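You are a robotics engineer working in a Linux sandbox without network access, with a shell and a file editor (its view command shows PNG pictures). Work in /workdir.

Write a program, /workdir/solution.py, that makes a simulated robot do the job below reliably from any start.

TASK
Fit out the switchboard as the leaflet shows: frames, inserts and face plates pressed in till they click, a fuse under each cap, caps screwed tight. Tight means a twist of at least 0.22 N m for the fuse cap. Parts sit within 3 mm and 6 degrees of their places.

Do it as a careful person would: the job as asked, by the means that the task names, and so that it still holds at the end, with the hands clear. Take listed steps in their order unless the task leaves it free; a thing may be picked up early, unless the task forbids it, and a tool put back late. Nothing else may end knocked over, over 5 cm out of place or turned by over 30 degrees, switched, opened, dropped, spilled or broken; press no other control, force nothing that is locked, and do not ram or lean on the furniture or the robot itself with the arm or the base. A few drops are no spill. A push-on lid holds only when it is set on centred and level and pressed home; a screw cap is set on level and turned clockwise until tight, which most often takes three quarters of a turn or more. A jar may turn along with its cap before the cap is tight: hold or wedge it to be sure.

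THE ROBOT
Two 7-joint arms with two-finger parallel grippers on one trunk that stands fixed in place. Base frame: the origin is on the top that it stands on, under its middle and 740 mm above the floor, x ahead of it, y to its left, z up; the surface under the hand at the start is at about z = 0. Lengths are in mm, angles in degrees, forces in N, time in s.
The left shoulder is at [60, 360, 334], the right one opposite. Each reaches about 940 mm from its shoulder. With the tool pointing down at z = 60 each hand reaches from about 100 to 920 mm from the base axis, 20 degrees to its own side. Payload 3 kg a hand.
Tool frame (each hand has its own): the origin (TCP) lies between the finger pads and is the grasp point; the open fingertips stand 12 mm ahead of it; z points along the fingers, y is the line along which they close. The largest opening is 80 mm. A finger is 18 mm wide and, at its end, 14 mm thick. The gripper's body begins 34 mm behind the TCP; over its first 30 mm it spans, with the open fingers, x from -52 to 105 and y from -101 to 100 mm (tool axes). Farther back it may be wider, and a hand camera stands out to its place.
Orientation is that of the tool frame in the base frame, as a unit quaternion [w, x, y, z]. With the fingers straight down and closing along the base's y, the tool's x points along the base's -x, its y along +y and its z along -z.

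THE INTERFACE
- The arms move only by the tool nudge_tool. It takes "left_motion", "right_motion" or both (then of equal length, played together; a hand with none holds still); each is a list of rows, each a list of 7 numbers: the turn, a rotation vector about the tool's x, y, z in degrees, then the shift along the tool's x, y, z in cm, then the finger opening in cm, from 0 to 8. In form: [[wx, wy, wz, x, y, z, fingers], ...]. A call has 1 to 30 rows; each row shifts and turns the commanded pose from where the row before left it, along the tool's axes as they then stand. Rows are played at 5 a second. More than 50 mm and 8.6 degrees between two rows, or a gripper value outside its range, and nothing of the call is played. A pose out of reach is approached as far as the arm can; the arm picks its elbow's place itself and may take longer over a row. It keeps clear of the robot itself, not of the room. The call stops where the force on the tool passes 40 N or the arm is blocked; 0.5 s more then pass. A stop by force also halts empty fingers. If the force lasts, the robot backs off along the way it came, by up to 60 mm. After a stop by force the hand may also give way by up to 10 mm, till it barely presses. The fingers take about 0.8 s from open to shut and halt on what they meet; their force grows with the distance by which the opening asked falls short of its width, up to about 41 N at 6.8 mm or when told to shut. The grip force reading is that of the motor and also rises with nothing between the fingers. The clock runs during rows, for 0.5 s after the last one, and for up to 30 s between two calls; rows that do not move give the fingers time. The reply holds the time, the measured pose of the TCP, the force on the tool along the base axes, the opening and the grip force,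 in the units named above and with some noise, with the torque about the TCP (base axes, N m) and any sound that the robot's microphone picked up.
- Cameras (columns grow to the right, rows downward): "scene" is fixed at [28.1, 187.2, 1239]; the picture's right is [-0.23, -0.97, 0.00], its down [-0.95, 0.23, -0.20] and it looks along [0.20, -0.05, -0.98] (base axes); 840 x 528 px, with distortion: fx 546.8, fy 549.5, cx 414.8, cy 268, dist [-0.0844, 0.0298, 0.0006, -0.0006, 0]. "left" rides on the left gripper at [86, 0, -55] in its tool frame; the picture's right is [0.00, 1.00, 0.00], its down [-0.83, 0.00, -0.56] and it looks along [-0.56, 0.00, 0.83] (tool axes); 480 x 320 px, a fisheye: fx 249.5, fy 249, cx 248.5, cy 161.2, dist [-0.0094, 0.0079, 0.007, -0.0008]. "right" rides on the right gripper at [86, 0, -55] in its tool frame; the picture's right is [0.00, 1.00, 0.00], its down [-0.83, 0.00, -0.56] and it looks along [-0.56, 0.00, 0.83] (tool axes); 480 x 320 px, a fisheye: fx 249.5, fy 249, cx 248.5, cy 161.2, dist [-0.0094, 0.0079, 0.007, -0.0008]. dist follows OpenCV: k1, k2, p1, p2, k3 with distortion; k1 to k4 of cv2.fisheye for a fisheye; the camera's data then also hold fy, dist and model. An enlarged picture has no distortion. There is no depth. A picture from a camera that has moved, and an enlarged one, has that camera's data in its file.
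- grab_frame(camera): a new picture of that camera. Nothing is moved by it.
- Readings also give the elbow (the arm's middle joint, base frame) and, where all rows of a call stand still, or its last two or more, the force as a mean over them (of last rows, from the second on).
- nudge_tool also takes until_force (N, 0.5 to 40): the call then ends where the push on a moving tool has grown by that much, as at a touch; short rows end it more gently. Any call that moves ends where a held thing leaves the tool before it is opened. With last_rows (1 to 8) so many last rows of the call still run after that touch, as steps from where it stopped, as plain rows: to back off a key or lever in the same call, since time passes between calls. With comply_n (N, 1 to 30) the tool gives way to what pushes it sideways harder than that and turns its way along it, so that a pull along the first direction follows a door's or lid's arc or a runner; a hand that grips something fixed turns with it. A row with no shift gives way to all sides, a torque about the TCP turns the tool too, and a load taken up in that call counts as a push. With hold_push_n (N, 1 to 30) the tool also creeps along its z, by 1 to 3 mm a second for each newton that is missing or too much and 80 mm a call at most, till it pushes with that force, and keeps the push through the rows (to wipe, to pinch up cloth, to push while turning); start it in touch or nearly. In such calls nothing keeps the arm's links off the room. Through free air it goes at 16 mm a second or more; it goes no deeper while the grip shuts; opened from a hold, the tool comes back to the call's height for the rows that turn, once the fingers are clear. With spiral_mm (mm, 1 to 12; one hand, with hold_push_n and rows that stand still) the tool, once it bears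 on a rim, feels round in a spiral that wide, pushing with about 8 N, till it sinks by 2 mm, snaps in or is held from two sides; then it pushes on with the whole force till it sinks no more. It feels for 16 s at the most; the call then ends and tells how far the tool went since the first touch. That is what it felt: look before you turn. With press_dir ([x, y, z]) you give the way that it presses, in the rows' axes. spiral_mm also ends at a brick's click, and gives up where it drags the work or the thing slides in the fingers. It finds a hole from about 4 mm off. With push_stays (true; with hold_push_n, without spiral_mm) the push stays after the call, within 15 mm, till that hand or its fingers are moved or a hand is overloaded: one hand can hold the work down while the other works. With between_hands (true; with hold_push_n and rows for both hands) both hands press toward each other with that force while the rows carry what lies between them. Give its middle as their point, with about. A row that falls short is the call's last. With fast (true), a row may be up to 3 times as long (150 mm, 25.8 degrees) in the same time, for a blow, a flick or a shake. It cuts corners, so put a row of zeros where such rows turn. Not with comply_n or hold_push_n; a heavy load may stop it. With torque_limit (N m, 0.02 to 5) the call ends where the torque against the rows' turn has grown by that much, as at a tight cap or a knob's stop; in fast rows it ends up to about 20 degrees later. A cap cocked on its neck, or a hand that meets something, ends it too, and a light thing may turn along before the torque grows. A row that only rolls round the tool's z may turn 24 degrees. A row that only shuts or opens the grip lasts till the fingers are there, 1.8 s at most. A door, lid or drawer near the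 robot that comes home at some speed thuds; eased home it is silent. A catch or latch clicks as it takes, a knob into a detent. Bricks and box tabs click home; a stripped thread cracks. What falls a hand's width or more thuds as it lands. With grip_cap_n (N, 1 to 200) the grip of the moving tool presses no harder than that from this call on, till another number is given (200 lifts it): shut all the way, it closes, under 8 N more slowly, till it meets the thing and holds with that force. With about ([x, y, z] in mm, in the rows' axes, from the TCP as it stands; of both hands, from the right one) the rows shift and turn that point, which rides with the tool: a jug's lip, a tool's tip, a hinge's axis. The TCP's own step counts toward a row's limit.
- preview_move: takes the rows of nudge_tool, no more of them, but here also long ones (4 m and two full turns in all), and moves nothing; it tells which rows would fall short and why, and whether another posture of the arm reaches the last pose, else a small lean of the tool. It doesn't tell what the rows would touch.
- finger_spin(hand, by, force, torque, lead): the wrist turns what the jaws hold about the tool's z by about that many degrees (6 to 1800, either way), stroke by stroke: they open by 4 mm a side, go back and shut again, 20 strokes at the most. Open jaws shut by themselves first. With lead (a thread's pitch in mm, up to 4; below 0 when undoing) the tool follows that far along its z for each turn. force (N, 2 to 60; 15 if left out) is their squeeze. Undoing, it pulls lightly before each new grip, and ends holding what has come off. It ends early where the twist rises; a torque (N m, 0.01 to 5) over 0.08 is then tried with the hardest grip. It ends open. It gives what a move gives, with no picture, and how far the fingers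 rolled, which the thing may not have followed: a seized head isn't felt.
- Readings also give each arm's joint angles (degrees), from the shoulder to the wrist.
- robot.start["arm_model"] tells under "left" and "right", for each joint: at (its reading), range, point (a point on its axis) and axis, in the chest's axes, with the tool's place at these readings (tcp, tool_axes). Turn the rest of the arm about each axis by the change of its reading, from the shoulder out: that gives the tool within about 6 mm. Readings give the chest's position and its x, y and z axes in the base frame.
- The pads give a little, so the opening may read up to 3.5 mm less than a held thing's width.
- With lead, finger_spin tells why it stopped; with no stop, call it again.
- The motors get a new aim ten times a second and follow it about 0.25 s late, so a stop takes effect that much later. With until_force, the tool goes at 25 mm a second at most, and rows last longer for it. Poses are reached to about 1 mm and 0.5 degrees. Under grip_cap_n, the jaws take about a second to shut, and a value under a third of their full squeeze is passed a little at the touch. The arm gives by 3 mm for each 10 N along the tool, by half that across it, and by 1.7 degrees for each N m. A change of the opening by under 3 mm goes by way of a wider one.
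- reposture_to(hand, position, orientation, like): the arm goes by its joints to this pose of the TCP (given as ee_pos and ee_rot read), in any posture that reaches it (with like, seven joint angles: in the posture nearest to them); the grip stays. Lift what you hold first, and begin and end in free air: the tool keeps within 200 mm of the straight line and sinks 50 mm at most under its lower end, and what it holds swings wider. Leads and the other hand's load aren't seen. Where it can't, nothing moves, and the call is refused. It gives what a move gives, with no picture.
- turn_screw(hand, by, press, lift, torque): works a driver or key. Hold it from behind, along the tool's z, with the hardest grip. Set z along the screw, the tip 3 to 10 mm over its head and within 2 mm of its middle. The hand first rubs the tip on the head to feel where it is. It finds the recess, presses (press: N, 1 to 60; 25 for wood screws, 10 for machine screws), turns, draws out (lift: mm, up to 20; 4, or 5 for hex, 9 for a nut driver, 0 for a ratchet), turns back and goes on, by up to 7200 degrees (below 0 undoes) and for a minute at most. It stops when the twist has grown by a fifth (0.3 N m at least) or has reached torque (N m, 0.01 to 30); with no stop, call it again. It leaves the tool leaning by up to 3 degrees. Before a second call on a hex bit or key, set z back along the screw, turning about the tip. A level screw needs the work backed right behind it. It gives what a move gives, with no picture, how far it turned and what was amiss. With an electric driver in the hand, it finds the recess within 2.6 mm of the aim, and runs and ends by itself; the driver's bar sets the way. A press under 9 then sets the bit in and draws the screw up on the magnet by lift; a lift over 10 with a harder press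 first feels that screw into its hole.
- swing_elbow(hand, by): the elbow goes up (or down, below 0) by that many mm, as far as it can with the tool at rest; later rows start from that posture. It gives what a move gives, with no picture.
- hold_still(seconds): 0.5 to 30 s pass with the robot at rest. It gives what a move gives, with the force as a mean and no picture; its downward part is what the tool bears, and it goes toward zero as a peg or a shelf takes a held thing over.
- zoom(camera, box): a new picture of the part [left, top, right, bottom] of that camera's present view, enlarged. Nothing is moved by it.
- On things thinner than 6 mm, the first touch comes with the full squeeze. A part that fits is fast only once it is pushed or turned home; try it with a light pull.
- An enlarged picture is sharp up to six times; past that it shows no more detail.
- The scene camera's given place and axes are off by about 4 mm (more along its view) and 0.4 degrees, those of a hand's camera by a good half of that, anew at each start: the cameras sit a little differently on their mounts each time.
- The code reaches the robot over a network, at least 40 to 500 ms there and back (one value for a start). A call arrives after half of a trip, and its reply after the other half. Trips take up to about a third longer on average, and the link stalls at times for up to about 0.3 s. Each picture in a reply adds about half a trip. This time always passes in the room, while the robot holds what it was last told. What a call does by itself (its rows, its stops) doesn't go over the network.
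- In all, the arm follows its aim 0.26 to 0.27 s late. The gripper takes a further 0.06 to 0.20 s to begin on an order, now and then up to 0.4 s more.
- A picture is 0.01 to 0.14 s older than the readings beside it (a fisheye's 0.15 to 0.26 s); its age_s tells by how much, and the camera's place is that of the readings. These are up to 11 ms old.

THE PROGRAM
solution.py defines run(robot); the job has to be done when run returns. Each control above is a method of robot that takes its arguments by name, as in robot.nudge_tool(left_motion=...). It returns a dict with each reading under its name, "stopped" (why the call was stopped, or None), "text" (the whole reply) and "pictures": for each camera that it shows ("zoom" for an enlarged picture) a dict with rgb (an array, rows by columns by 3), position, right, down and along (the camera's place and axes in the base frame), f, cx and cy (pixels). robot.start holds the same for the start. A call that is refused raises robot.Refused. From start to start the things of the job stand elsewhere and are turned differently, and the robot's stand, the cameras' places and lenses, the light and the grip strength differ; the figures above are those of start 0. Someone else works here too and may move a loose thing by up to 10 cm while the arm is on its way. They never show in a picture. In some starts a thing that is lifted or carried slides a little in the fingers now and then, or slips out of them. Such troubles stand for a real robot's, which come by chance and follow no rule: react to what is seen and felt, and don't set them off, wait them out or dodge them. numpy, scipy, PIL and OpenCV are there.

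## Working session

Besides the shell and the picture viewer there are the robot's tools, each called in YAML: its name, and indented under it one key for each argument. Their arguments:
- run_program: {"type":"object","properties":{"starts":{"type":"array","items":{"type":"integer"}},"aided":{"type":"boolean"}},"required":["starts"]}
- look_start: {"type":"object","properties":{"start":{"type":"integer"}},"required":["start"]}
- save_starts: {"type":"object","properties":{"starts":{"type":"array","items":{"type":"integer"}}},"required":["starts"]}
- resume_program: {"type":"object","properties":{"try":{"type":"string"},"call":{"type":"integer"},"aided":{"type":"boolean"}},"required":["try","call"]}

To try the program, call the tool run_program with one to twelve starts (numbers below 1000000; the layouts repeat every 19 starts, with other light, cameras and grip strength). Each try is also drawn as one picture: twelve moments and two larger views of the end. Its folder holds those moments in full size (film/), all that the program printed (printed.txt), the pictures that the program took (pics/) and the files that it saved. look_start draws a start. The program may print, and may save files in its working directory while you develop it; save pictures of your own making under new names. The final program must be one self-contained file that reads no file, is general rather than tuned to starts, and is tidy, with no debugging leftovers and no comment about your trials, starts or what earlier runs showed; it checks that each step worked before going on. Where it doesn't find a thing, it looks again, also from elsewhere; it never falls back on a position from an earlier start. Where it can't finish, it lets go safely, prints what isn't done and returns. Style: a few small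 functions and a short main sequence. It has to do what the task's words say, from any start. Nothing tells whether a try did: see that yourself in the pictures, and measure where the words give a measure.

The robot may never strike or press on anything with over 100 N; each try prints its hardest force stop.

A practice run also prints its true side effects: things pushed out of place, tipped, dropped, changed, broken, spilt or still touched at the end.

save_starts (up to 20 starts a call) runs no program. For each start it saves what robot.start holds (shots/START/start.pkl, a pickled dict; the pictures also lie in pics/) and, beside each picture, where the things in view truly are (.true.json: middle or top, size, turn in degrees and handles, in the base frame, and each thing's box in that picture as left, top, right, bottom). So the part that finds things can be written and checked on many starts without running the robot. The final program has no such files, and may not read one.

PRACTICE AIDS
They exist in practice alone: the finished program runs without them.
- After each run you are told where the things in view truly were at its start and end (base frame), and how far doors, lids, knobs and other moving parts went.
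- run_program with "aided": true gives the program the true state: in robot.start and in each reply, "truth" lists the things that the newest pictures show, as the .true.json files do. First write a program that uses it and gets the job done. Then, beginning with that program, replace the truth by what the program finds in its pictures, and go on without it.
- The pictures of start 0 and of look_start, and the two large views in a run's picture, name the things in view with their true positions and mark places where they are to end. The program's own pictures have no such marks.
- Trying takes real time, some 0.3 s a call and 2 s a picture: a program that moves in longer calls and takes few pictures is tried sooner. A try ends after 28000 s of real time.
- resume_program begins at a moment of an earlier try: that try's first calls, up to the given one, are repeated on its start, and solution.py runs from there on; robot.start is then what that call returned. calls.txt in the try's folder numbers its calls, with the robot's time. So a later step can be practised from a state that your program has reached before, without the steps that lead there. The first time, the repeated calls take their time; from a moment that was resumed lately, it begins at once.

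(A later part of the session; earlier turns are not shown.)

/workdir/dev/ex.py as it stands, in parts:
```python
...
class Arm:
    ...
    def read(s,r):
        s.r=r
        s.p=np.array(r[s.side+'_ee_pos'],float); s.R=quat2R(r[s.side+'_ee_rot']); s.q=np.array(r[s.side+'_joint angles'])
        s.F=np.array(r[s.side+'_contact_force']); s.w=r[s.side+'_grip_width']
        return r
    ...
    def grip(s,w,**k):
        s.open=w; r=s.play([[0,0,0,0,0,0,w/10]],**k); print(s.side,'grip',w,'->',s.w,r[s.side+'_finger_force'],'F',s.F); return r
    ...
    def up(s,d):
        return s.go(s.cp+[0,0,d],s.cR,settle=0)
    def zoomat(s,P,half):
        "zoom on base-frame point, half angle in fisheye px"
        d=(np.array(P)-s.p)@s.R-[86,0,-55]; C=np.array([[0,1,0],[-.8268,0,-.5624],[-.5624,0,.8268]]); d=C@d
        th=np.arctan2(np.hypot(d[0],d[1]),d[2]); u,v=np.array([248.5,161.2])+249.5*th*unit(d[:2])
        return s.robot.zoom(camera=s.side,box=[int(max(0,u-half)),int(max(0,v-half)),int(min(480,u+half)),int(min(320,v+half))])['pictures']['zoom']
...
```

```bash
cd /workdir; ls; ls dev runs; cat solution.py; cat dev/kin.py; cat dev/ex.py
```

```text
dev
pics
runs
shots
solution.py
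start0
dev:
__pycache__
ba_board.py
ba_board2.py
ba_parts.py
cal2.npy
ex.py
fit.py
geo.py
kin.py
mont.py

runs:
002_start2
003_start2
004_start2
005_start2
006_start2
007_start2
008_start14
009_start2
010_start2
011_start2
012_start2
import sys; sys.path.insert(0,'/workdir/dev')
from ex import *
def pick(A,x,y,tip,yaw,w,close=0,**k):
    A.jump([x,y,130],down(yaw)); A.grip(w); A.go([x,y,tip+20],down(yaw),settle=0); A.go([x,y,tip+12],down(yaw),step=2); A.grip(close,**k); A.go([x,y,130],down(yaw),settle=0)
def spin(R,**k):
    r=R.read(R.robot.finger_spin(hand='right',**k)); R.cp,R.cR=R.p,R.R
    print(k,R.p,R.w,r['time_s'],R.q[6],[l for l in r['text'].split('\n') if not l.startswith(('left','right_','chest','head','stops so'))])
def run(robot):
    L,R=Arm(robot,'left'),Arm(robot,'right')
    pick(R,438,-29,12,180,55); R.jump([377.7,-35.9,130],down(180)); R.jump([377.7,-35.9,90],down(180)); R.zoomat(R.p-[0,0,25],70)
    R.touch(28,3,1); R.still(); R.zoomat(R.p-[0,0,15],70)
    spin(R,by=360,force=20,torque=.3,lead=2); R.zoomat(R.p-[0,0,15],70)
    spin(R,by=720,force=20,torque=.3,lead=2); R.zoomat(R.p-[0,0,15],70)
    R.grip(0); R.still()
    for i in range(3):
        r=R.play([[0,0,3,0,0,0,0]]*10,torque_limit=.3); print(r['right_wrist_torque'],R.q[6]); R.still()
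    R.grip(50); R.up(50);R.zoomat([377.7,-35.9,50],50)
import numpy as np
LOW = np.array([-164, -99, -164, 6, -164, -33, -209.])
HIGH = np.array([164, 99, 164, 174, 164, 179, 119.])
DH = [(0, 334, 0), (0, 0, -90), (0, 316, 90), (82.5, 0, 90), (-82.5, 384, -90), (0, 0, 90), (88, 0, 90)]
def link_frames(q):
    """Frames (..., 8, 4, 4) of the right arm's seven links and its TCP, about its own foot."""
    angles = np.radians(q * [1, 1, 1, -1, 1, -1, 1] + [0, 0, 0, 0, 0, 180, 0])
    T, out = np.eye(4), []
    for (a, d, twist), th in zip(DH, np.moveaxis(angles, -1, 0)):
        c, s, cw, sw, o = np.cos(th), np.sin(th), np.cos(np.radians(twist)), np.sin(np.radians(twist)), np.zeros_like(th)
        step = np.stack([c, -s, o, o + a, s * cw, c * cw, o - sw, o - sw * d, s * sw, c * sw, o + cw, o + cw * d, o, o, o, o + 1], -1)
        T = T @ step.reshape(*th.shape, 4, 4)
        out.append(T)
    tool = np.diag([-1., -1, 1, 1]); tool[2, 3] = 207
    return np.stack(out + [T @ tool], -3)
def fk(q, side):
    T = link_frames(np.asarray(q, float)); T[..., :3, 3] += [60, -360, 0]
    M = np.diag([1., -1 if side == 'left' else 1, 1, 1])
    return M @ T @ M
def unit(v): return v / np.linalg.norm(v, axis=-1, keepdims=True)
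def dot(a, b): return (a * b).sum(-1)

def ik(T, side, step=3.):
    M = np.diag([1., -1 if side == 'left' else 1, 1, 1]); T = M @ T @ M
    q7, bend, flip = (g.ravel() for g in np.meshgrid(np.radians(np.arange(LOW[6], HIGH[6], step)), [1, -1], [1, -1]))
    mix = lambda a, u, b, v: a[:, None] * u + b[:, None] * v
    turn = lambda u, v, axis: np.arctan2(dot(np.cross(u, v), axis), dot(u, v))
    z7, x6 = T[:3, 2], mix(-np.cos(q7), T[:3, 0], np.sin(q7), T[:3, 1])
    w = T[:3, 3] - 207 * z7 - 88 * x6 - [60, -360, 334]
    upper, fore = np.hypot(316, 82.5), np.hypot(384, 82.5)
    with np.errstate(invalid='ignore'):
        q4 = np.arctan2(82.5, 316) + np.arctan2(82.5, 384) + np.arccos((dot(w, w) - upper**2 - fore**2) / (2 * upper * fore))
        along, a, b = 384 + 316 * np.cos(q4) + 82.5 * np.sin(q4), dot(w, x6), w @ z7
        q6 = np.arctan2(a, b) + bend * np.arccos(along / np.hypot(a, b))
    z5 = mix(np.sin(q6), x6, np.cos(q6), z7)
    x4 = unit(along[:, None] * z5 - w)
    z3, x3 = mix(-np.sin(q4), x4, np.cos(q4), z5), mix(np.cos(q4), x4, np.sin(q4), z5)
    q1, q2 = np.arctan2(flip * z3[:, 1], flip * z3[:, 0]), flip * np.arccos(z3[:, 2].clip(-1, 1))
    q3 = turn(np.stack([np.cos(q1) * np.cos(q2), np.sin(q1) * np.cos(q2), -np.sin(q2)], 1), x3, z3)
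    q5 = turn(x4, mix(-np.cos(q6), x6, np.sin(q6), z7), z5)
    q = np.degrees(np.stack([q1, q2, q3, q4, q5, (q6 + np.pi / 2) % (2 * np.pi) - np.pi / 2, q7], 1))
    return q[((q > LOW) & (q < HIGH)).all(1)]
def pose(p,R):
    T=np.eye(4); T[:3,:3]=R; T[:3,3]=p; return T
NATURAL=np.array([0,0,0,130,0,55,-45.])
def best(T,side,q0=None):
    q=ik(T,side,1.)
    if not len(q): return None
    m=np.minimum(q-LOW,HIGH-q)
    cost=(((q-NATURAL)*[.5,.3,1,.3,1,.3,.2])**2).sum(1)+(np.maximum(0,15-m)**2).sum(1)*20
    return q[cost.argmin()]
import numpy as np, time, pickle, json
np.set_printoptions(precision=2,suppress=True,linewidth=170)
from scipy.spatial.transform import Rotation as Ro, Slerp
def quat2R(q): return Ro.from_quat([q[1],q[2],q[3],q[0]]).as_matrix()
def R2quat(R):
    x,y,z,w=Ro.from_matrix(R).as_quat(); return [float(w),float(x),float(y),float(z)]
def down(yaw):
    "tool z down, tool x heading yaw"
    c,s=np.cos(np.radians(yaw)),np.sin(np.radians(yaw))
    return np.array([[c,s,0],[s,-c,0],[0,0,-1.]])
def roty(a): return Ro.from_euler('y',a,degrees=True).as_matrix()
from kin import *
class Arm:
    def __init__(s,robot,side):
        s.robot=robot; s.side=side; s.open=80; s.read(robot.start); s.cp,s.cR=s.p,s.R
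    def read(s,r):
        s.r=r
        s.p=np.array(r[s.side+'_ee_pos'],float); s.R=quat2R(r[s.side+'_ee_rot']); s.q=np.array(r[s.side+'_joint angles'])
        s.F=np.array(r[s.side+'_contact_force']); s.w=r[s.side+'_grip_width']
        return r
    def rows(s,p,R,step=45,rstep=8,p0=None,R0=None):
        p0=s.cp if p0 is None else p0; R0=s.cR if R0 is None else R0
        rv=Ro.from_matrix(R0.T@R).as_rotvec()
        n=int(max(1,np.ceil(np.linalg.norm(p-p0)/step),np.ceil(np.degrees(np.linalg.norm(rv))/rstep)))
        out=[];Rc=R0
        for i in range(n):
            d=Rc.T@(p-p0)/n
            out.append([*np.degrees(rv/n),*(d/10),s.open/10]); Rc=Rc@Ro.from_rotvec(rv/n).as_matrix()
        return [[float(v) for v in r] for r in out]
    def play(s,rows,**k):
        for i in range(0,len(rows),30):
            r=s.read(s.robot.nudge_tool(**{s.side+'_motion':rows[i:i+30]},**k))
            extra=[l for l in r['text'].split('\n') if not l.startswith(('left','right','chest','time_s','head','stops so','stopped'))]
            if r['stopped'] or extra: print('   !',(r['stopped'] or '')[:90],extra)
            if r['stopped']: break
        return r
    def go(s,p,R,settle=2,step=45,**k):
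        p=np.array(p,float)
        r=s.play(s.rows(p,R,step)+[[0,0,0,0,0,0,s.open/10]]*settle,**k)
        s.cp,s.cR=(s.p,s.R) if r['stopped'] else (p,R)
        print(s.side,'go',p.round(1),'err',(s.p-p).round(1),np.degrees(Ro.from_matrix(s.R@R.T).as_rotvec()).round(2),'q',s.q,'F',s.F,'t',r['time_s'])
        return r
    def grip(s,w,**k):
        s.open=w; r=s.play([[0,0,0,0,0,0,w/10]],**k); print(s.side,'grip',w,'->',s.w,r[s.side+'_finger_force'],'F',s.F); return r
    def look(s,target,yaw,dist,tilt=0):
        "put camera axis on target; tilt: camera axis from vertical (34 = tool vertical)"
        R=down(yaw)@roty(34.1-tilt)
        al=R@np.array([-.5624,0,.8268]); cam=np.array(target)-al*dist
        return s.jump(cam-R@np.array([86,0,-55.]),R)
    def zoom(s,k=3,c=(248.5,161.2)):
        w,h=240/k,160/k
        return s.robot.zoom(camera=s.side,box=[int(c[0]-w),int(c[1]-h),int(c[0]+w),int(c[1]+h)])['pictures']['zoom']
    def jump(s,p,R,q=None):
        p=np.array(p,float)
        if q is None: q=best(pose(p,R),s.side)
        if q is None: print('no ik',p); return
        try: r=s.read(s.robot.reposture_to(hand=s.side,position=p.tolist(),orientation=R2quat(R),like=q.tolist()))
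        except s.robot.Refused as e: print('refused',p,q.round(),e); return
        s.cp,s.cR=p,R
        print(s.side,'jump',p.round(1),'err',(s.p-p).round(1),np.degrees(Ro.from_matrix(s.R@R.T).as_rotvec()).round(2),'q',s.q,'dq',(s.q-q).round(),'t',r['time_s'],r['stopped'] or '')
        return r
    def aim(s,cam,target,yaw):
        "camera at cam looking at target; picture's up leans to heading yaw"
        al=unit(np.array(target,float)-cam); up=np.array([np.cos(np.radians(yaw)),np.sin(np.radians(yaw)),0]) if yaw is not None else np.array([0,0,-1.])
        right=unit(np.cross(al,up)); dn=np.cross(al,right)
        C=np.array([[0,1,0],[-.8268,0,-.5624],[-.5624,0,.8268]])
        R=Ro.from_matrix(np.stack([right,dn,al],1)@C).as_matrix()
        return s.jump(np.array(cam)-R@np.array([86,0,-55.]),R)
    def snap(s): return s.robot.grab_frame(camera=s.side)['pictures'][s.side]
    def touch(s,depth,force=4,step=2,**k):
        "move along tool z"
        n=int(np.ceil(abs(depth)/step)); r=s.play([[0,0,0,0,0,depth/n/10,s.open/10]]*n,until_force=force,**k)
        if r['stopped']: s.cp,s.cR=s.p,s.R
        else: s.cp=s.cp+s.cR[:,2]*depth
        print(s.side,'touch',s.p,'F',s.F,'w',s.w,'t',r['time_s']); return r
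    def still(s,t=.5):
        r=s.read(s.robot.hold_still(seconds=t)); print(s.side,'still',s.p,r[s.side+'_mean force'],r[s.side+'_wrist_torque'],'w',s.w); return r
    def up(s,d):
        return s.go(s.cp+[0,0,d],s.cR,settle=0)
    def zoomat(s,P,half):
        "zoom on base-frame point, half angle in fisheye px"
        d=(np.array(P)-s.p)@s.R-[86,0,-55]; C=np.array([[0,1,0],[-.8268,0,-.5624],[-.5624,0,.8268]]); d=C@d
        th=np.arctan2(np.hypot(d[0],d[1]),d[2]); u,v=np.array([248.5,161.2])+249.5*th*unit(d[:2])
        return s.robot.zoom(camera=s.side,box=[int(max(0,u-half)),int(max(0,v-half)),int(min(480,u+half)),int(min(320,v+half))])['pictures']['zoom']
    def spiral(s,mm=3,push=20,n=5,**k):
        r=s.play([[0,0,0,0,0,0,s.open/10]]*n,hold_push_n=push,spiral_mm=mm,**k); s.cp,s.cR=s.p,s.R
        print(s.side,'spiral',s.p,'F',s.F,r.get(s.side+'_mean force'),'w',s.w,'t',r['time_s'],[l for l in r['text'].split('\n') if l.startswith(s.side) and not l.startswith((s.side+'_',s.side+' joints'))]); return r
    def push(s,push=20,n=10,**k):
        r=s.play([[0,0,0,0,0,0,s.open/10]]*n,hold_push_n=push,**k); s.cp,s.cR=s.p,s.R
        print(s.side,'push',s.p,'F',s.F,r.get(s.side+'_mean force'),'w',s.w,'t',r['time_s'],[l for l in r['text'].split('\n') if l.startswith(s.side) and not l.startswith((s.side+'_',s.side+' joints'))]); return r
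```

```bash
cd /workdir; cat dev/fit.py; cat dev/mont.py; ls runs/012_start2 runs/012_start2/pics runs/012_start2/film; cut -c1-300 runs/012_start2/printed.txt | tail -40
```

```text
import numpy as np, cv2, json
from scipy.optimize import least_squares
from scipy.spatial.transform import Rotation as Ro
np.set_printoptions(precision=2,suppress=True,linewidth=170)
def unit(v): return v / np.linalg.norm(v, axis=-1, keepdims=True)
def dot(a, b): return (a * b).sum(-1)
def move(x=0,y=0,z=0,rx=0,ry=0,rz=0):
    T=np.eye(4); T[:3,:3]=Ro.from_rotvec([rx,ry,rz],degrees=True).as_matrix(); T[:3,3]=x,y,z; return T
def apply(T,P): return P@T[:3,:3].T+T[:3,3]
class Pic:
    def __init__(s,c):
        if isinstance(c,str):
            d=json.load(open(c+'.json')); d['rgb']=cv2.imread(c+'.png')[...,::-1].copy(); c=d
        s.T=np.eye(4); s.T[:3,:3]=Ro.from_matrix(np.stack([c['right'],c['down'],c['along']],1)).as_matrix(); s.T[:3,3]=c['position']
        s.f=c['f']; s.c=np.array([c['cx'],c['cy']])-.5; s.rgb=c['rgb']
        s.soft=cv2.GaussianBlur(np.sqrt(s.rgb.astype(np.float32))*16,(0,0),.8)
    def project(s,P,fix=np.eye(4)):
        d=apply(np.linalg.inv(s.T@fix),P); return d[...,:2]/d[...,2:]*s.f+s.c
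    def at(s,uv):
        uv=uv.astype(np.float32); return cv2.remap(s.soft,uv[...,0],uv[...,1],cv2.INTER_LINEAR,borderMode=cv2.BORDER_REPLICATE)
def outline(lx,ly,r,z,x=0,y=0,hole=False,n=(12,8,0),low=False):
    "rows: point, normal out of the material, flag"
    rows=[]
    for s in (1,-1):
        for t in np.linspace(-1,1,n[0]+2)[1:-1]: rows.append([t*(lx/2-r),s*ly/2,0,s])
        for t in np.linspace(-1,1,n[1]+2)[1:-1]: rows.append([s*lx/2,t*(ly/2-r),s,0])
    for a in (np.arange(4*n[2])+.5)*np.pi/2/max(n[2],1):
        c,s=np.cos(a),np.sin(a); rows.append([np.sign(c)*(lx/2-r)+r*c,np.sign(s)*(ly/2-r)+r*s,c,s])
    a=np.array(rows); o=np.zeros(len(a)); k=-1 if hole else 1
    return np.stack([a[:,0]+x,a[:,1]+y,o+z,k*a[:,2],k*a[:,3],o,o+low],1)
def circle(d,z,x=0,y=0,**k): return outline(d,d,d/2,z,x,y,n=(0,0,5),**k)
def match(pic,M,T,reach,fix=np.eye(4)):
    P=apply(T,M[:,:3]); N=M[:,3:6]@T[:3,:3].T; Tn=np.cross(T[:3,2],N); eye=(pic.T@fix)[:3,3]
    uv=pic.project(P,fix); t=unit(pic.project(P+Tn*.1,fix)-uv); n=np.stack([t[:,1],-t[:,0]],1)
    scale=pic.f/np.linalg.norm(P-eye,axis=1).mean()
    R=max(2.,reach*scale); s=np.arange(-np.ceil(R)-1,np.ceil(R)+1.1,.5)
    prof=sum(pic.at(uv[:,None]+s[None,:,None]*n[:,None]+k*t[:,None]) for k in (-2,0,2))/3
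    g=np.linalg.norm(prof[:,2:]-prof[:,:-2],axis=2); s=s[1:-1]
    peak=(g[:,1:-1]>=g[:,2:])&(g[:,1:-1]>=g[:,:-2])
    k=(np.sqrt(g[:,1:-1])*peak*np.exp(-(s[1:-1]/R)**2)).argmax(1)+1; i=np.arange(len(k))
    a,b,c=g[i,k-1],g[i,k],g[i,k+1]
    off=s[k]+.25*((a-c)/np.minimum(a-2*b+c,-1e-6)).clip(-1,1)
    ok=peak[i,k-1]&(uv>4).all(1)&(uv<np.array(pic.rgb.shape[1::-1])-5).all(1)&((M[:,6]==0)|(dot(unit(eye-P),N)>.1))
    return uv+off[:,None]*n,n,ok*np.minimum(1,b/12),scale
def draw(pic,M,T,fix=np.eye(4),k=2,w=None):
    im=cv2.resize(pic.rgb[...,::-1],None,fx=k,fy=k,interpolation=cv2.INTER_CUBIC)
    for i,(u,v) in enumerate(pic.project(apply(T,M[:,:3]),fix)):
        if abs(u)<5000 and abs(v)<5000 and (w is None or w[i]>0): cv2.circle(im,(int(((u+.5)*k-.5)*8),int(((v+.5)*k-.5)*8)),9,(255,0,255),-1,cv2.LINE_AA,3)
    return im
def gauss_newton(res,x,steps=4,prior=None):
    x=np.array(x,float); x0=np.zeros_like(x) if prior is None else prior[0]; iw=np.full(len(x),1e-3) if prior is None else 1/prior[1]
    for _ in range(steps):
        r=res(x); J=np.stack([(res(x+d)-r)/1e-3 for d in np.eye(len(x))*1e-3],1); w=1/(1+r**2)
        x=x-np.linalg.solve(J.T@(J*w[:,None])+np.diag(iw**2),J.T@(w*r)+iw**2*(x-x0))
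    return x,r
import sys,cv2,numpy as np
out,cols,scale=sys.argv[1],int(sys.argv[2]),float(sys.argv[3])
ims=[cv2.imread(f) for f in sys.argv[4:]]
h=max(i.shape[0] for i in ims); w=max(i.shape[1] for i in ims)
def pad(i,f):
    o=np.zeros((h,w,3),np.uint8); o[:i.shape[0],:i.shape[1]]=i
    o=cv2.resize(o,None,fx=scale,fy=scale,interpolation=cv2.INTER_AREA if scale<1 else cv2.INTER_CUBIC)
    cv2.putText(o,f.split('/')[-1][:-4],(3,14),0,.45,(0,255,255),1); return o
ims=[pad(i,f) for i,f in zip(ims,sys.argv[4:])]
while len(ims)%cols: ims.append(np.zeros_like(ims[0]))
cv2.imwrite(out,np.vstack([np.hstack(ims[k:k+cols]) for k in range(0,len(ims),cols)]))
runs/012_start2:
calls.txt
film
film.png
pics
printed.txt
solution.py

runs/012_start2/film:
00_96s.png
01_107s.png
02_120s.png
03_127s.png
04_135s.png
05_154s.png
06_163s.png
07_184s.png
08_194s.png
09_234s.png
10_303s.png
11_304s.png

runs/012_start2/pics:
160_zoom.json
160_zoom.png
163_zoom.json
163_zoom.png
166_zoom.json
166_zoom.png
169_zoom.json
169_zoom.png
181_zoom.json
181_zoom.png
right jump [438. -29. 130.] err [-0.2  0.1  0. ] [ 0.    0.   -0.11] q [ 34.   12.3   6.9 137.1  -2.9  30.7  43.4] dq [-1. -0.  1.  0. -0.  0.  0.] t 188.0 
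right grip 55 -> 55.2 0.0 F [-0.2  0.6  0. ]
right go [438. -29.  32.] err [ 0.8  1.2 -0.8] [ 0.    0.11 -0.11] q [ 35.7  27.3   4.5 134.5  -6.5  18.4  46. ] F [-0.5 -0.4  0.1] t 190.4
right go [438. -29.  24.] err [ 0.1  0.2 -0.1] [ 0.    0.   -0.11] q [ 36.   28.3   4.2 134.5  -6.7  17.3  46.2] F [ 0.6 -0.6 -0.2] t 192.2
right grip 0 -> 33.6 23.8 F [ 0.6  0.2 -0.4]
right go [438. -29. 130.] err [-1.4  0.6  0.8] [ 0.    0.   -0.23] q [ 33.8  12.1   7.3 137.2  -3.   30.8  43.7] F [ 0.5 -0.1 -0.6] t 195.1
right jump [377.7 -35.9 130. ] err [-0.5  0.2 -0.3] [ 0.    0.   -0.11] q [ 36.    6.2   9.3 146.5  -2.2  27.5  47.3] dq [-1.  0.  1.  0. -0. -0.  0.] t 196.2 
right jump [377.7 -35.9  90. ] err [0.3 0.3 0.2] [ 0.    0.   -0.11] q [ 36.4  12.7   8.3 146.   -5.   21.5  49.3] dq [-3.  0.  3. -0. -2.  0.  1.] t 197.2 
   ! stopped in row 23 (right hand): the force on the tool changed by as much as was asked; the []
right touch [377.5 -35.4  69.8] F [ 0.7  0.1 -0.7] w 33.6 t 202.5
right still [377.5 -35.4  69.8] [-0.17, 0.03, 0.06] [0.05, -0.03, 0.0] w 33.6
{'by': 360, 'force': 20, 'torque': 0.3, 'lead': 2} [378.1 -35.8  67.3] 51.3 233.6 38.0 ['time_s: 233.6', 'fingers rolled: 360.0', 'strokes: 4']
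{'by': 720, 'force': 20, 'torque': 0.3, 'lead': 2} [377.8 -36.   63.8] 51.3 287.1 40.6 ['time_s: 287.1', 'fingers rolled: 720.0', 'strokes: 6']
right grip 0 -> 33.2 24.4 F [ 0.  -0.4  0.7]
right still [377.8 -35.9  63.8] [-0.13, 0.31, 0.18] [0.02, -0.01, 0.01] w 33.2
[-0.14, 0.06, 0.03] 66.5
right still [377.8 -35.8  63.6] [-0.1, 1.2, 0.43] [-0.15, 0.08, -0.02] w 33.2
[-0.05, -0.07, 0.03] 93.0
right still [377.9 -35.7  63.5] [0.69, 0.66, -3.6] [-0.02, -0.02, 0.01] w 33.2
[-0.02, 0.28, 0.03] 114.6
right still [378.1 -35.7  63.4] [0.87, 0.54, 0.1] [0.04, 0.27, 0.01] w 33.2
right grip 50 -> 50.2 0.0 F [ 0.7  0.7 -0.4]
right go [377.8 -36.  113.8] err [-1.2 -0.5 -0.7] [  0.94  -1.08 -89.93] q [104.   15.9 -54.1 145.4  26.5  27.8 118. ] F [-0.3 -1.  -0.3] t 304.1
```

```bash
cd /workdir; python dev/mont.py /tmp/m.png 3 1 runs/012_start2/pics/1*.png; cat shots/2/pics/000_scene.true.json | head -c 3000; ls shots/2 shots/2/pics
```

```text
{"time_s": 0.0, "things": [{"name": "cartridge fuse", "centre": [399.0, -197.0, 18.0], "size": [12.0, 12.0, 36.0], "yaw": -97.0, "tilt": 0, "foot_top_z": [0.0, 36.0], "box": [543, 232, 553, 245]}, {"name": "cartridge fuse", "centre": [292.0, -184.0, 18.0], "size": [12.0, 12.0, 36.0], "yaw": 59.0, "tilt": 0, "foot_top_z": [0.0, 36.0], "box": [536, 279, 546, 291]}, {"name": "socket insert", "centre": [341.0, -291.0, 13.0], "size": [45.0, 23.0, 25.0], "yaw": 100.0, "tilt": 0, "foot_top_z": [0.0, 25.0], "box": [581, 263, 607, 278]}, {"name": "socket insert", "centre": [188.0, -189.0, 13.0], "size": [45.0, 23.0, 25.0], "yaw": 86.0, "tilt": 0, "foot_top_z": [0.0, 25.0], "box": [529, 327, 554, 345]}, {"name": "socket insert", "centre": [445.0, -290.0, 13.0], "size": [45.0, 23.0, 25.0], "yaw": 45.0, "tilt": 0, "foot_top_z": [0.0, 25.0], "box": [580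, 214, 604, 238]}, {"name": "face plate", "centre": [481.0, 151.0, 5.0], "size": [74.0, 120.0, 9.0], "yaw": 10.0, "tilt": 0, "foot_top_z": [0.0, 9.0], "box": [364, 175, 418, 207]}, {"name": "grey mounting frame", "centre": [437.0, 334.0, 7.0], "size": [56.0, 108.0, 14.0], "yaw": -92.0, "tilt": 0, "foot_top_z": [0.0, 14.0], "box": [287, 175, 323, 219]}, {"name": "switch insert", "centre": [423.0, -431.0, 13.0], "size": [45.0, 23.0, 25.0], "yaw": 175.0, "tilt": 0, "foot_top_z": [0.0, 25.0], "box": [650, 231, 664, 255]}, {"name": "pilot lamp", "centre": [210.0, 46.0, 13.0], "size": [45.0, 23.0, 25.0], "yaw": 33.0, "tilt": 0, "foot_top_z": [0.0, 25.0], "box": [411, 296, 432, 323]}, {"name": "switch insert", "centre": [481.0, -384.0, 13.0], "size": [45.0, 23.0, 25.0], "yaw": -172.0, "tilt": 0, "foot_top_z": [0.0, 25.0], "box": [626, 206, 643, 229]}, {"name": "face plate", "centre": [486.0, 463.0, 5.0], "size": [74.0, 120.0, 9.0], "yaw": -118.0, "tilt": 0, "foot_top_z": [0.0, 9.0], "box": [227, 149, 286, 200]}, {"name": "green mounting frame", "centre": [131.0, 70.0, 7.0], "size": [56.0, 108.0, 14.0], "yaw": -173.0, "tilt": 0, "foot_top_z": [0.0, 14.0], "box": [374, 333, 431, 365]}, {"name": "blank insert", "centre": [501.0, 15.0, 13.0], "size": [45.0, 23.0, 25.0], "yaw": -135.0, "tilt": 0, "foot_top_z": [0.0, 25.0], "box": [443, 176, 463, 199]}, {"name": "bell push", "centre": [212.0, -21.0, 13.0], "size": [45.0, 23.0, 25.0], "yaw": 107.0, "tilt": 0, "foot_top_z": [0.0, 25.0], "box": [443, 305, 469, 322]}, {"name": "blank insert", "centre": [124.0, -167.0, 13.0], "size": [45.0, 23.0, 25.0], "yaw": 98.0, "tilt": 0, "foot_top_z": [0.0, 25.0], "box": [516, 361, 542, 375]}, {"name": "face plate", "centre": [410.0, 606.0, 5.0], "size": [74.0, 120.0, 9.0], "yaw": -81.0, "tilt": 0,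 "foot_top_z": [0.0, 9.0], "box": [166, 172, 208, 219]}]}shots/2:
pics
start.pkl

shots/2/pics:
000_left.json
000_left.png
000_left.true.json
000_right.json
000_right.png
000_right.true.json
000_scene.json
000_scene.png
000_scene.true.json
```

View /tmp/m.png

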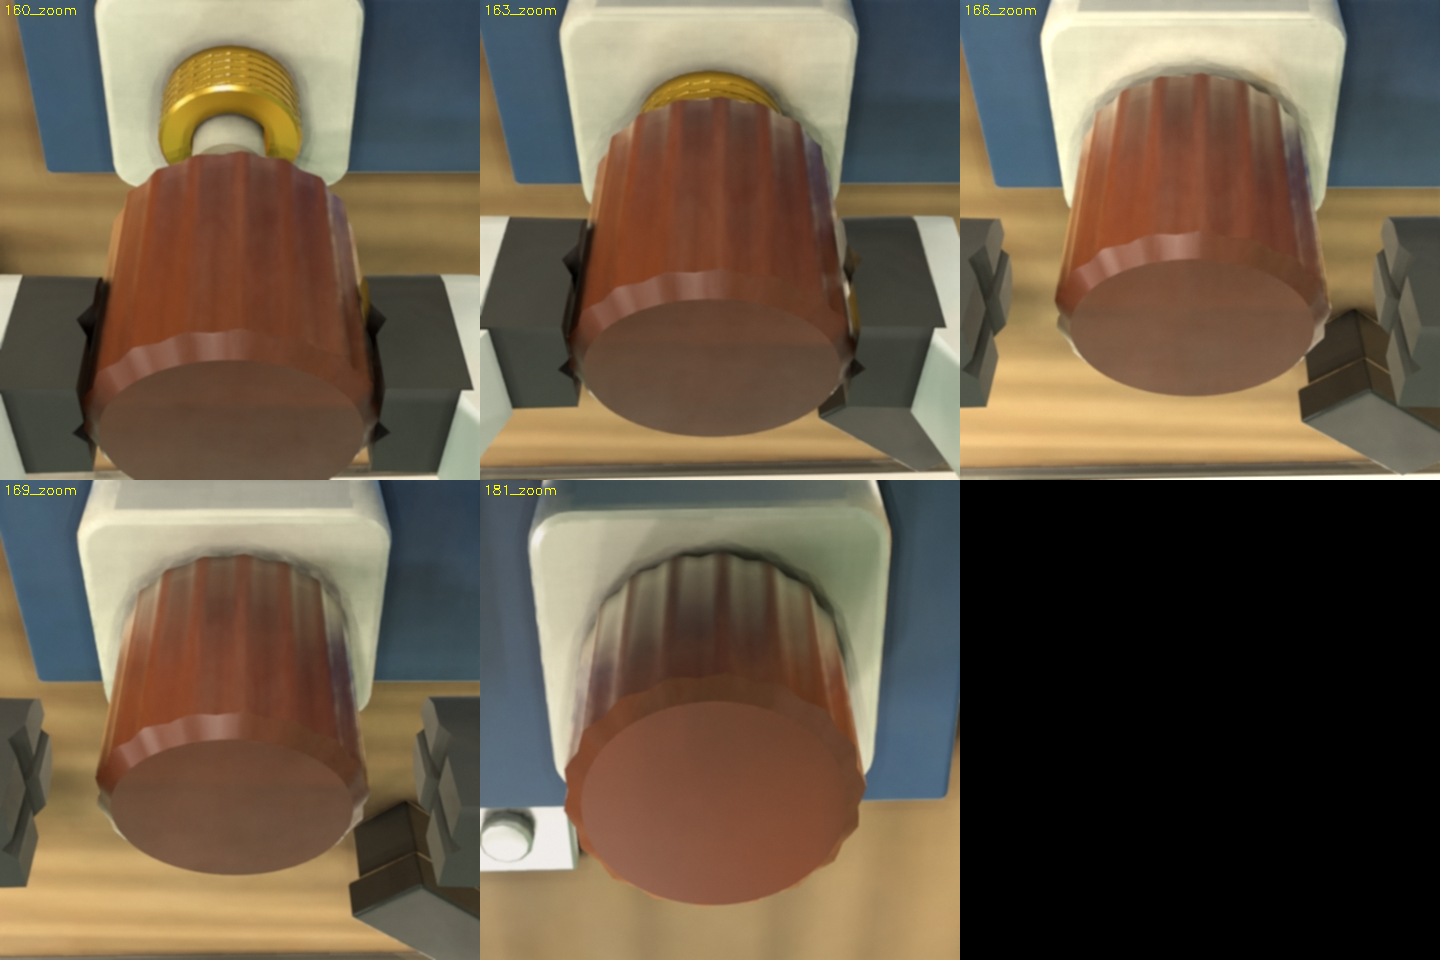

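View /workdir/runs/012_start2/film.png

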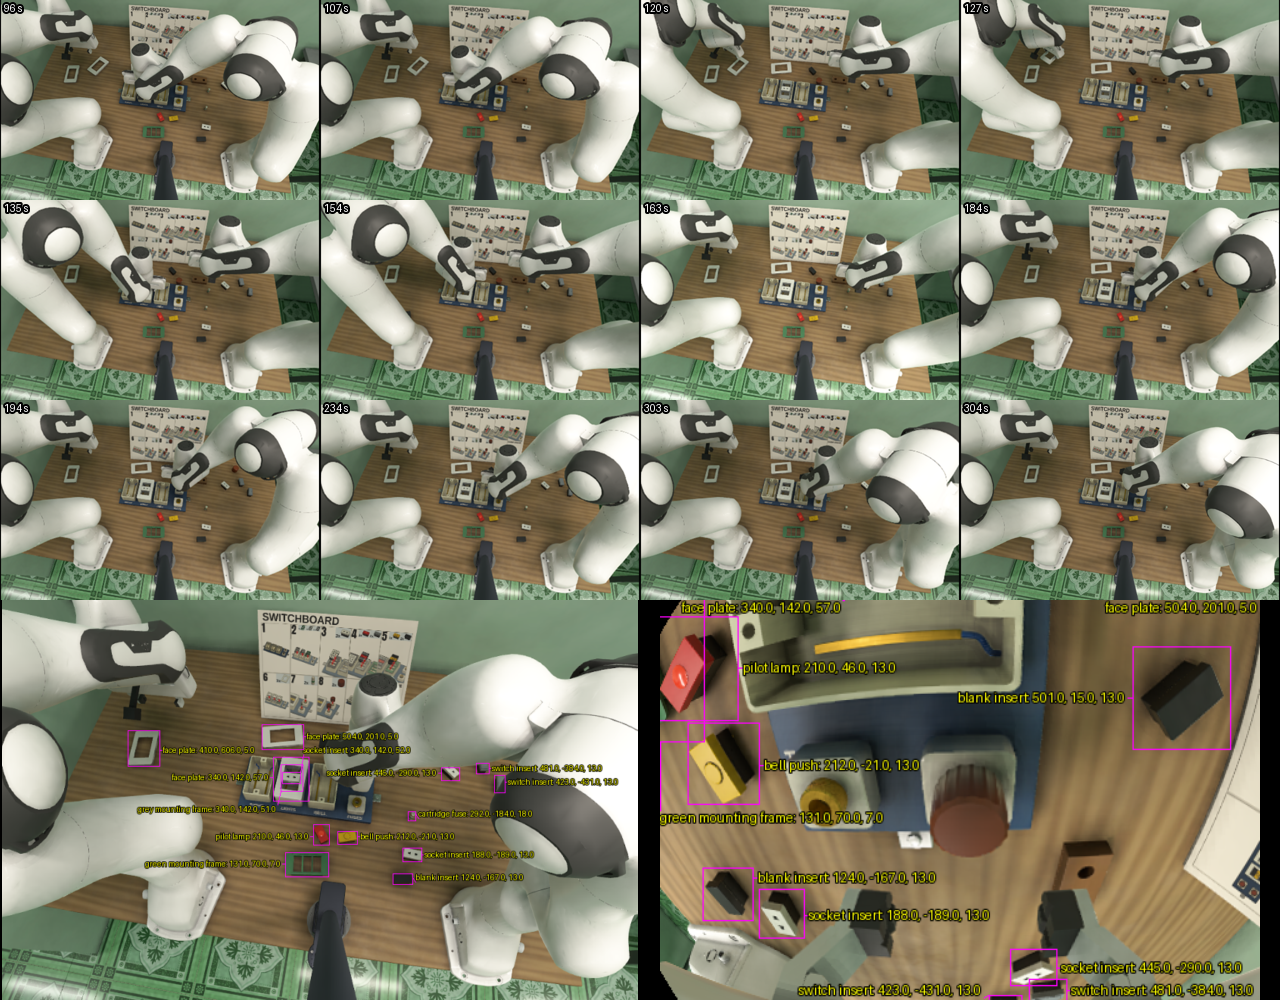

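```bash
cd /workdir; tail -32 runs/012_start2/calls.txt | cut -c1-200
```

```text
114 183.9 s zoom
115 185.0 s nudge_tool
116 185.9 s nudge_tool
117 186.0 s zoom
118 187.1 s reposture_to
119 188.0 s reposture_to
120 189.2 s nudge_tool
121 190.4 s nudge_tool
122 192.2 s nudge_tool
123 193.9 s nudge_tool
124 195.1 s nudge_tool
125 196.2 s reposture_to
126 197.2 s reposture_to
127 197.2 s zoom
128 202.5 s nudge_tool
129 203.6 s hold_still
130 203.7 s zoom
131 233.6 s finger_spin
132 233.7 s zoom
133 287.1 s finger_spin
134 287.2 s zoom
135 288.4 s nudge_tool
136 289.5 s hold_still
137 292.1 s nudge_tool
138 293.2 s hold_still
139 296.6 s nudge_tool
140 297.6 s hold_still
141 300.2 s nudge_tool
142 301.3 s hold_still
143 303.1 s nudge_tool
144 304.1 s nudge_tool
145 304.1 s zoom
```

```bash
cd /workdir; cat > solution.py <<'E'
import sys; sys.path.insert(0,'/workdir/dev')
from ex import *
def spin(R,**k):
    r=R.read(R.robot.finger_spin(hand='right',**k)); R.cp,R.cR=R.p,R.R
    print(k,R.p,R.w,r['time_s'],R.q[6],r['stopped'],[l for l in r['text'].split('\n') if not l.startswith(('left','right_','chest','head','stops so'))])
def run(robot):
    L,R=Arm(robot,'left'),Arm(robot,'right')
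    for i in range(4):
        spin(R,by=360,force=20,torque=.3,lead=2); R.zoomat(R.p-[0,0,15],70)
    R.grip(50); R.up(50);R.zoomat([377.7,-35.9,50],50)
E
```

```text
(no output)
```

resume_program:
  try: "012_start2"
  call: 133

```text
start 2: the program ran to its end; ended at 342 s after 11 calls; force stops 0; side effects: none; picture: runs/013_start2/film.png
truly, at the start (base frame, mm): cartridge fuse middle [399.0, -197.0, 18.0], turned -97.0 degrees; cartridge fuse middle [292.0, -184.0, 18.0], turned 59.0 degrees; socket insert middle [341.0, -291.0, 13.0], turned 100.0 degrees; socket insert middle [188.0, -189.0, 13.0], turned 86.0 degrees; socket insert middle [445.0, -290.0, 13.0], turned 45.0 degrees; face plate middle [481.0, 151.0, 5.0], turned 10.0 degrees; grey mounting frame middle [437.0, 334.0, 7.0], turned -92.0 degrees; switch insert middle [423.0, -431.0, 13.0], turned 175.0 degrees; pilot lamp middle [210.0, 46.0, 13.0], turned 33.0 degrees; switch insert middle [481.0, -384.0, 13.0], turned -172.0 degrees; face plate middle [486.0, 463.0, 5.0], turned -118.0 degrees; green mounting frame middle [131.0, 70.0, 7.0], turned -173.0 degrees; blank insert middle [501.0, 15.0, 13.0], turned -135.0 degrees; bell push middle [212.0, -21.0, 13.0], turned 107.0 degrees; blank insert middle [124.0, -167.0, 13.0], turned 98.0 degrees; face plate middle [410.0, 606.0, 5.0], turned -81.0 degrees
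truly, at the end (base frame, mm): cartridge fuse middle [378.0, -36.0, 42.0], turned -98.0 degrees; cartridge fuse middle [292.0, -184.0, 18.0], turned 59.0 degrees; black mounting frame middle [152.0, 462.0, 7.0], turned 20.0 degrees; socket insert middle [340.0, 142.0, 52.0], turned 90.0 degrees; socket insert middle [188.0, -189.0, 13.0], turned 86.0 degrees; socket insert middle [445.0, -290.0, 13.0], turned 45.0 degrees; face plate middle [504.0, 201.0, 5.0], turned 14.0 degrees; grey mounting frame middle [340.0, 142.0, 51.0], turned -90.0 degrees; switch insert middle [423.0, -431.0, 13.0], turned 175.0 degrees; pilot lamp middle [210.0, 46.0, 13.0], turned 33.0 degrees; switch insert middle [481.0, -384.0, 13.0], turned -172.0 degrees; face plate middle [340.0, 142.0, 57.0], turned -91.0 degrees; green mounting frame middle [131.0, 70.0, 7.0], turned -173.0 degrees; blank insert middle [501.0, 15.0, 13.0], turned -135.0 degrees; bell push middle [212.0, -21.0, 13.0], turned 107.0 degrees; blank insert middle [124.0, -167.0, 13.0], turned 98.0 degrees
{'by': 360, 'force': 20, 'torque': 0.3, 'lead': 2} [378.3 -36.2  57.3] 51.9 302.1 67.4 the twist at the wrist rose to the torque asked for ['time_s: 302.1', 'fingers rolled: 25.0', 'strokes: 2', 'stopped: the twist at the wrist rose to the torque asked for']
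{'by': 360, 'force': 20, 'torque': 0.3, 'lead': 2} [378.4 -36.4  57.1] 51.1 314.7 68.8 the twist at the wrist rose to the torque asked for ['time_s: 314.7', 'fingers rolled: 1.0', 'strokes: 2', 'stopped: the twist at the wrist rose to the torque asked for']
{'by': 360, 'force': 20, 'torque': 0.3, 'lead': 2} [378.5 -36.5  56.9] 51.1 327.3 70.1 the twist at the wrist rose to the torque asked for ['time_s: 327.3', 'fingers rolled: 1.0', 'strokes: 2', 'stopped: the twist at the wrist rose to the torque asked for']
{'by': 360, 'force': 20, 'torque': 0.3, 'lead': 2} [379.1 -37.1  56.8] 51.2 339.8 71.7 the twist at the wrist rose to the torque asked for ['time_s: 339.8', 'fingers rolled: 1.0', 'strokes: 2', 'stopped: the twist at the wrist rose to the torque asked for']
right grip 50 -> 50.0 0.1 F [ 0.2 -0.6  0.3]
right go [379.1 -37.1 106.8] err [-0.5  1.7 -1.1] [-0.15 -0.07 -0.  ] q [ 67.5  10.8 -20.5 146.1   8.8  24.   77.5] F [-1.2 -0.3 -0.1] t 342.3
```

```bash
cd /workdir; tail -18 runs/013_start2/calls.txt | cut -c1-200; ls runs/013_start2 runs/013_start2/pics; python dev/mont.py /tmp/m.png 3 1 runs/013_start2/pics/*.png
```

```text
127 197.2 s zoom
128 203.4 s nudge_tool
129 204.5 s hold_still
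130 204.6 s zoom
131 234.4 s finger_spin
132 234.4 s zoom
133 287.8 s finger_spin
134 302.1 s finger_spin
135 302.2 s zoom
136 314.7 s finger_spin
137 314.8 s zoom
138 327.3 s finger_spin
139 327.3 s zoom
140 339.8 s finger_spin
141 339.9 s zoom
142 341.3 s nudge_tool
143 342.3 s nudge_tool
144 342.4 s zoom
runs/013_start2:
calls.txt
film
film.png
pics
printed.txt
solution.py

runs/013_start2/pics:
172_zoom.json
172_zoom.png
175_zoom.json
175_zoom.png
177_zoom.json
177_zoom.png
180_zoom.json
180_zoom.png
183_zoom.json
183_zoom.png
```

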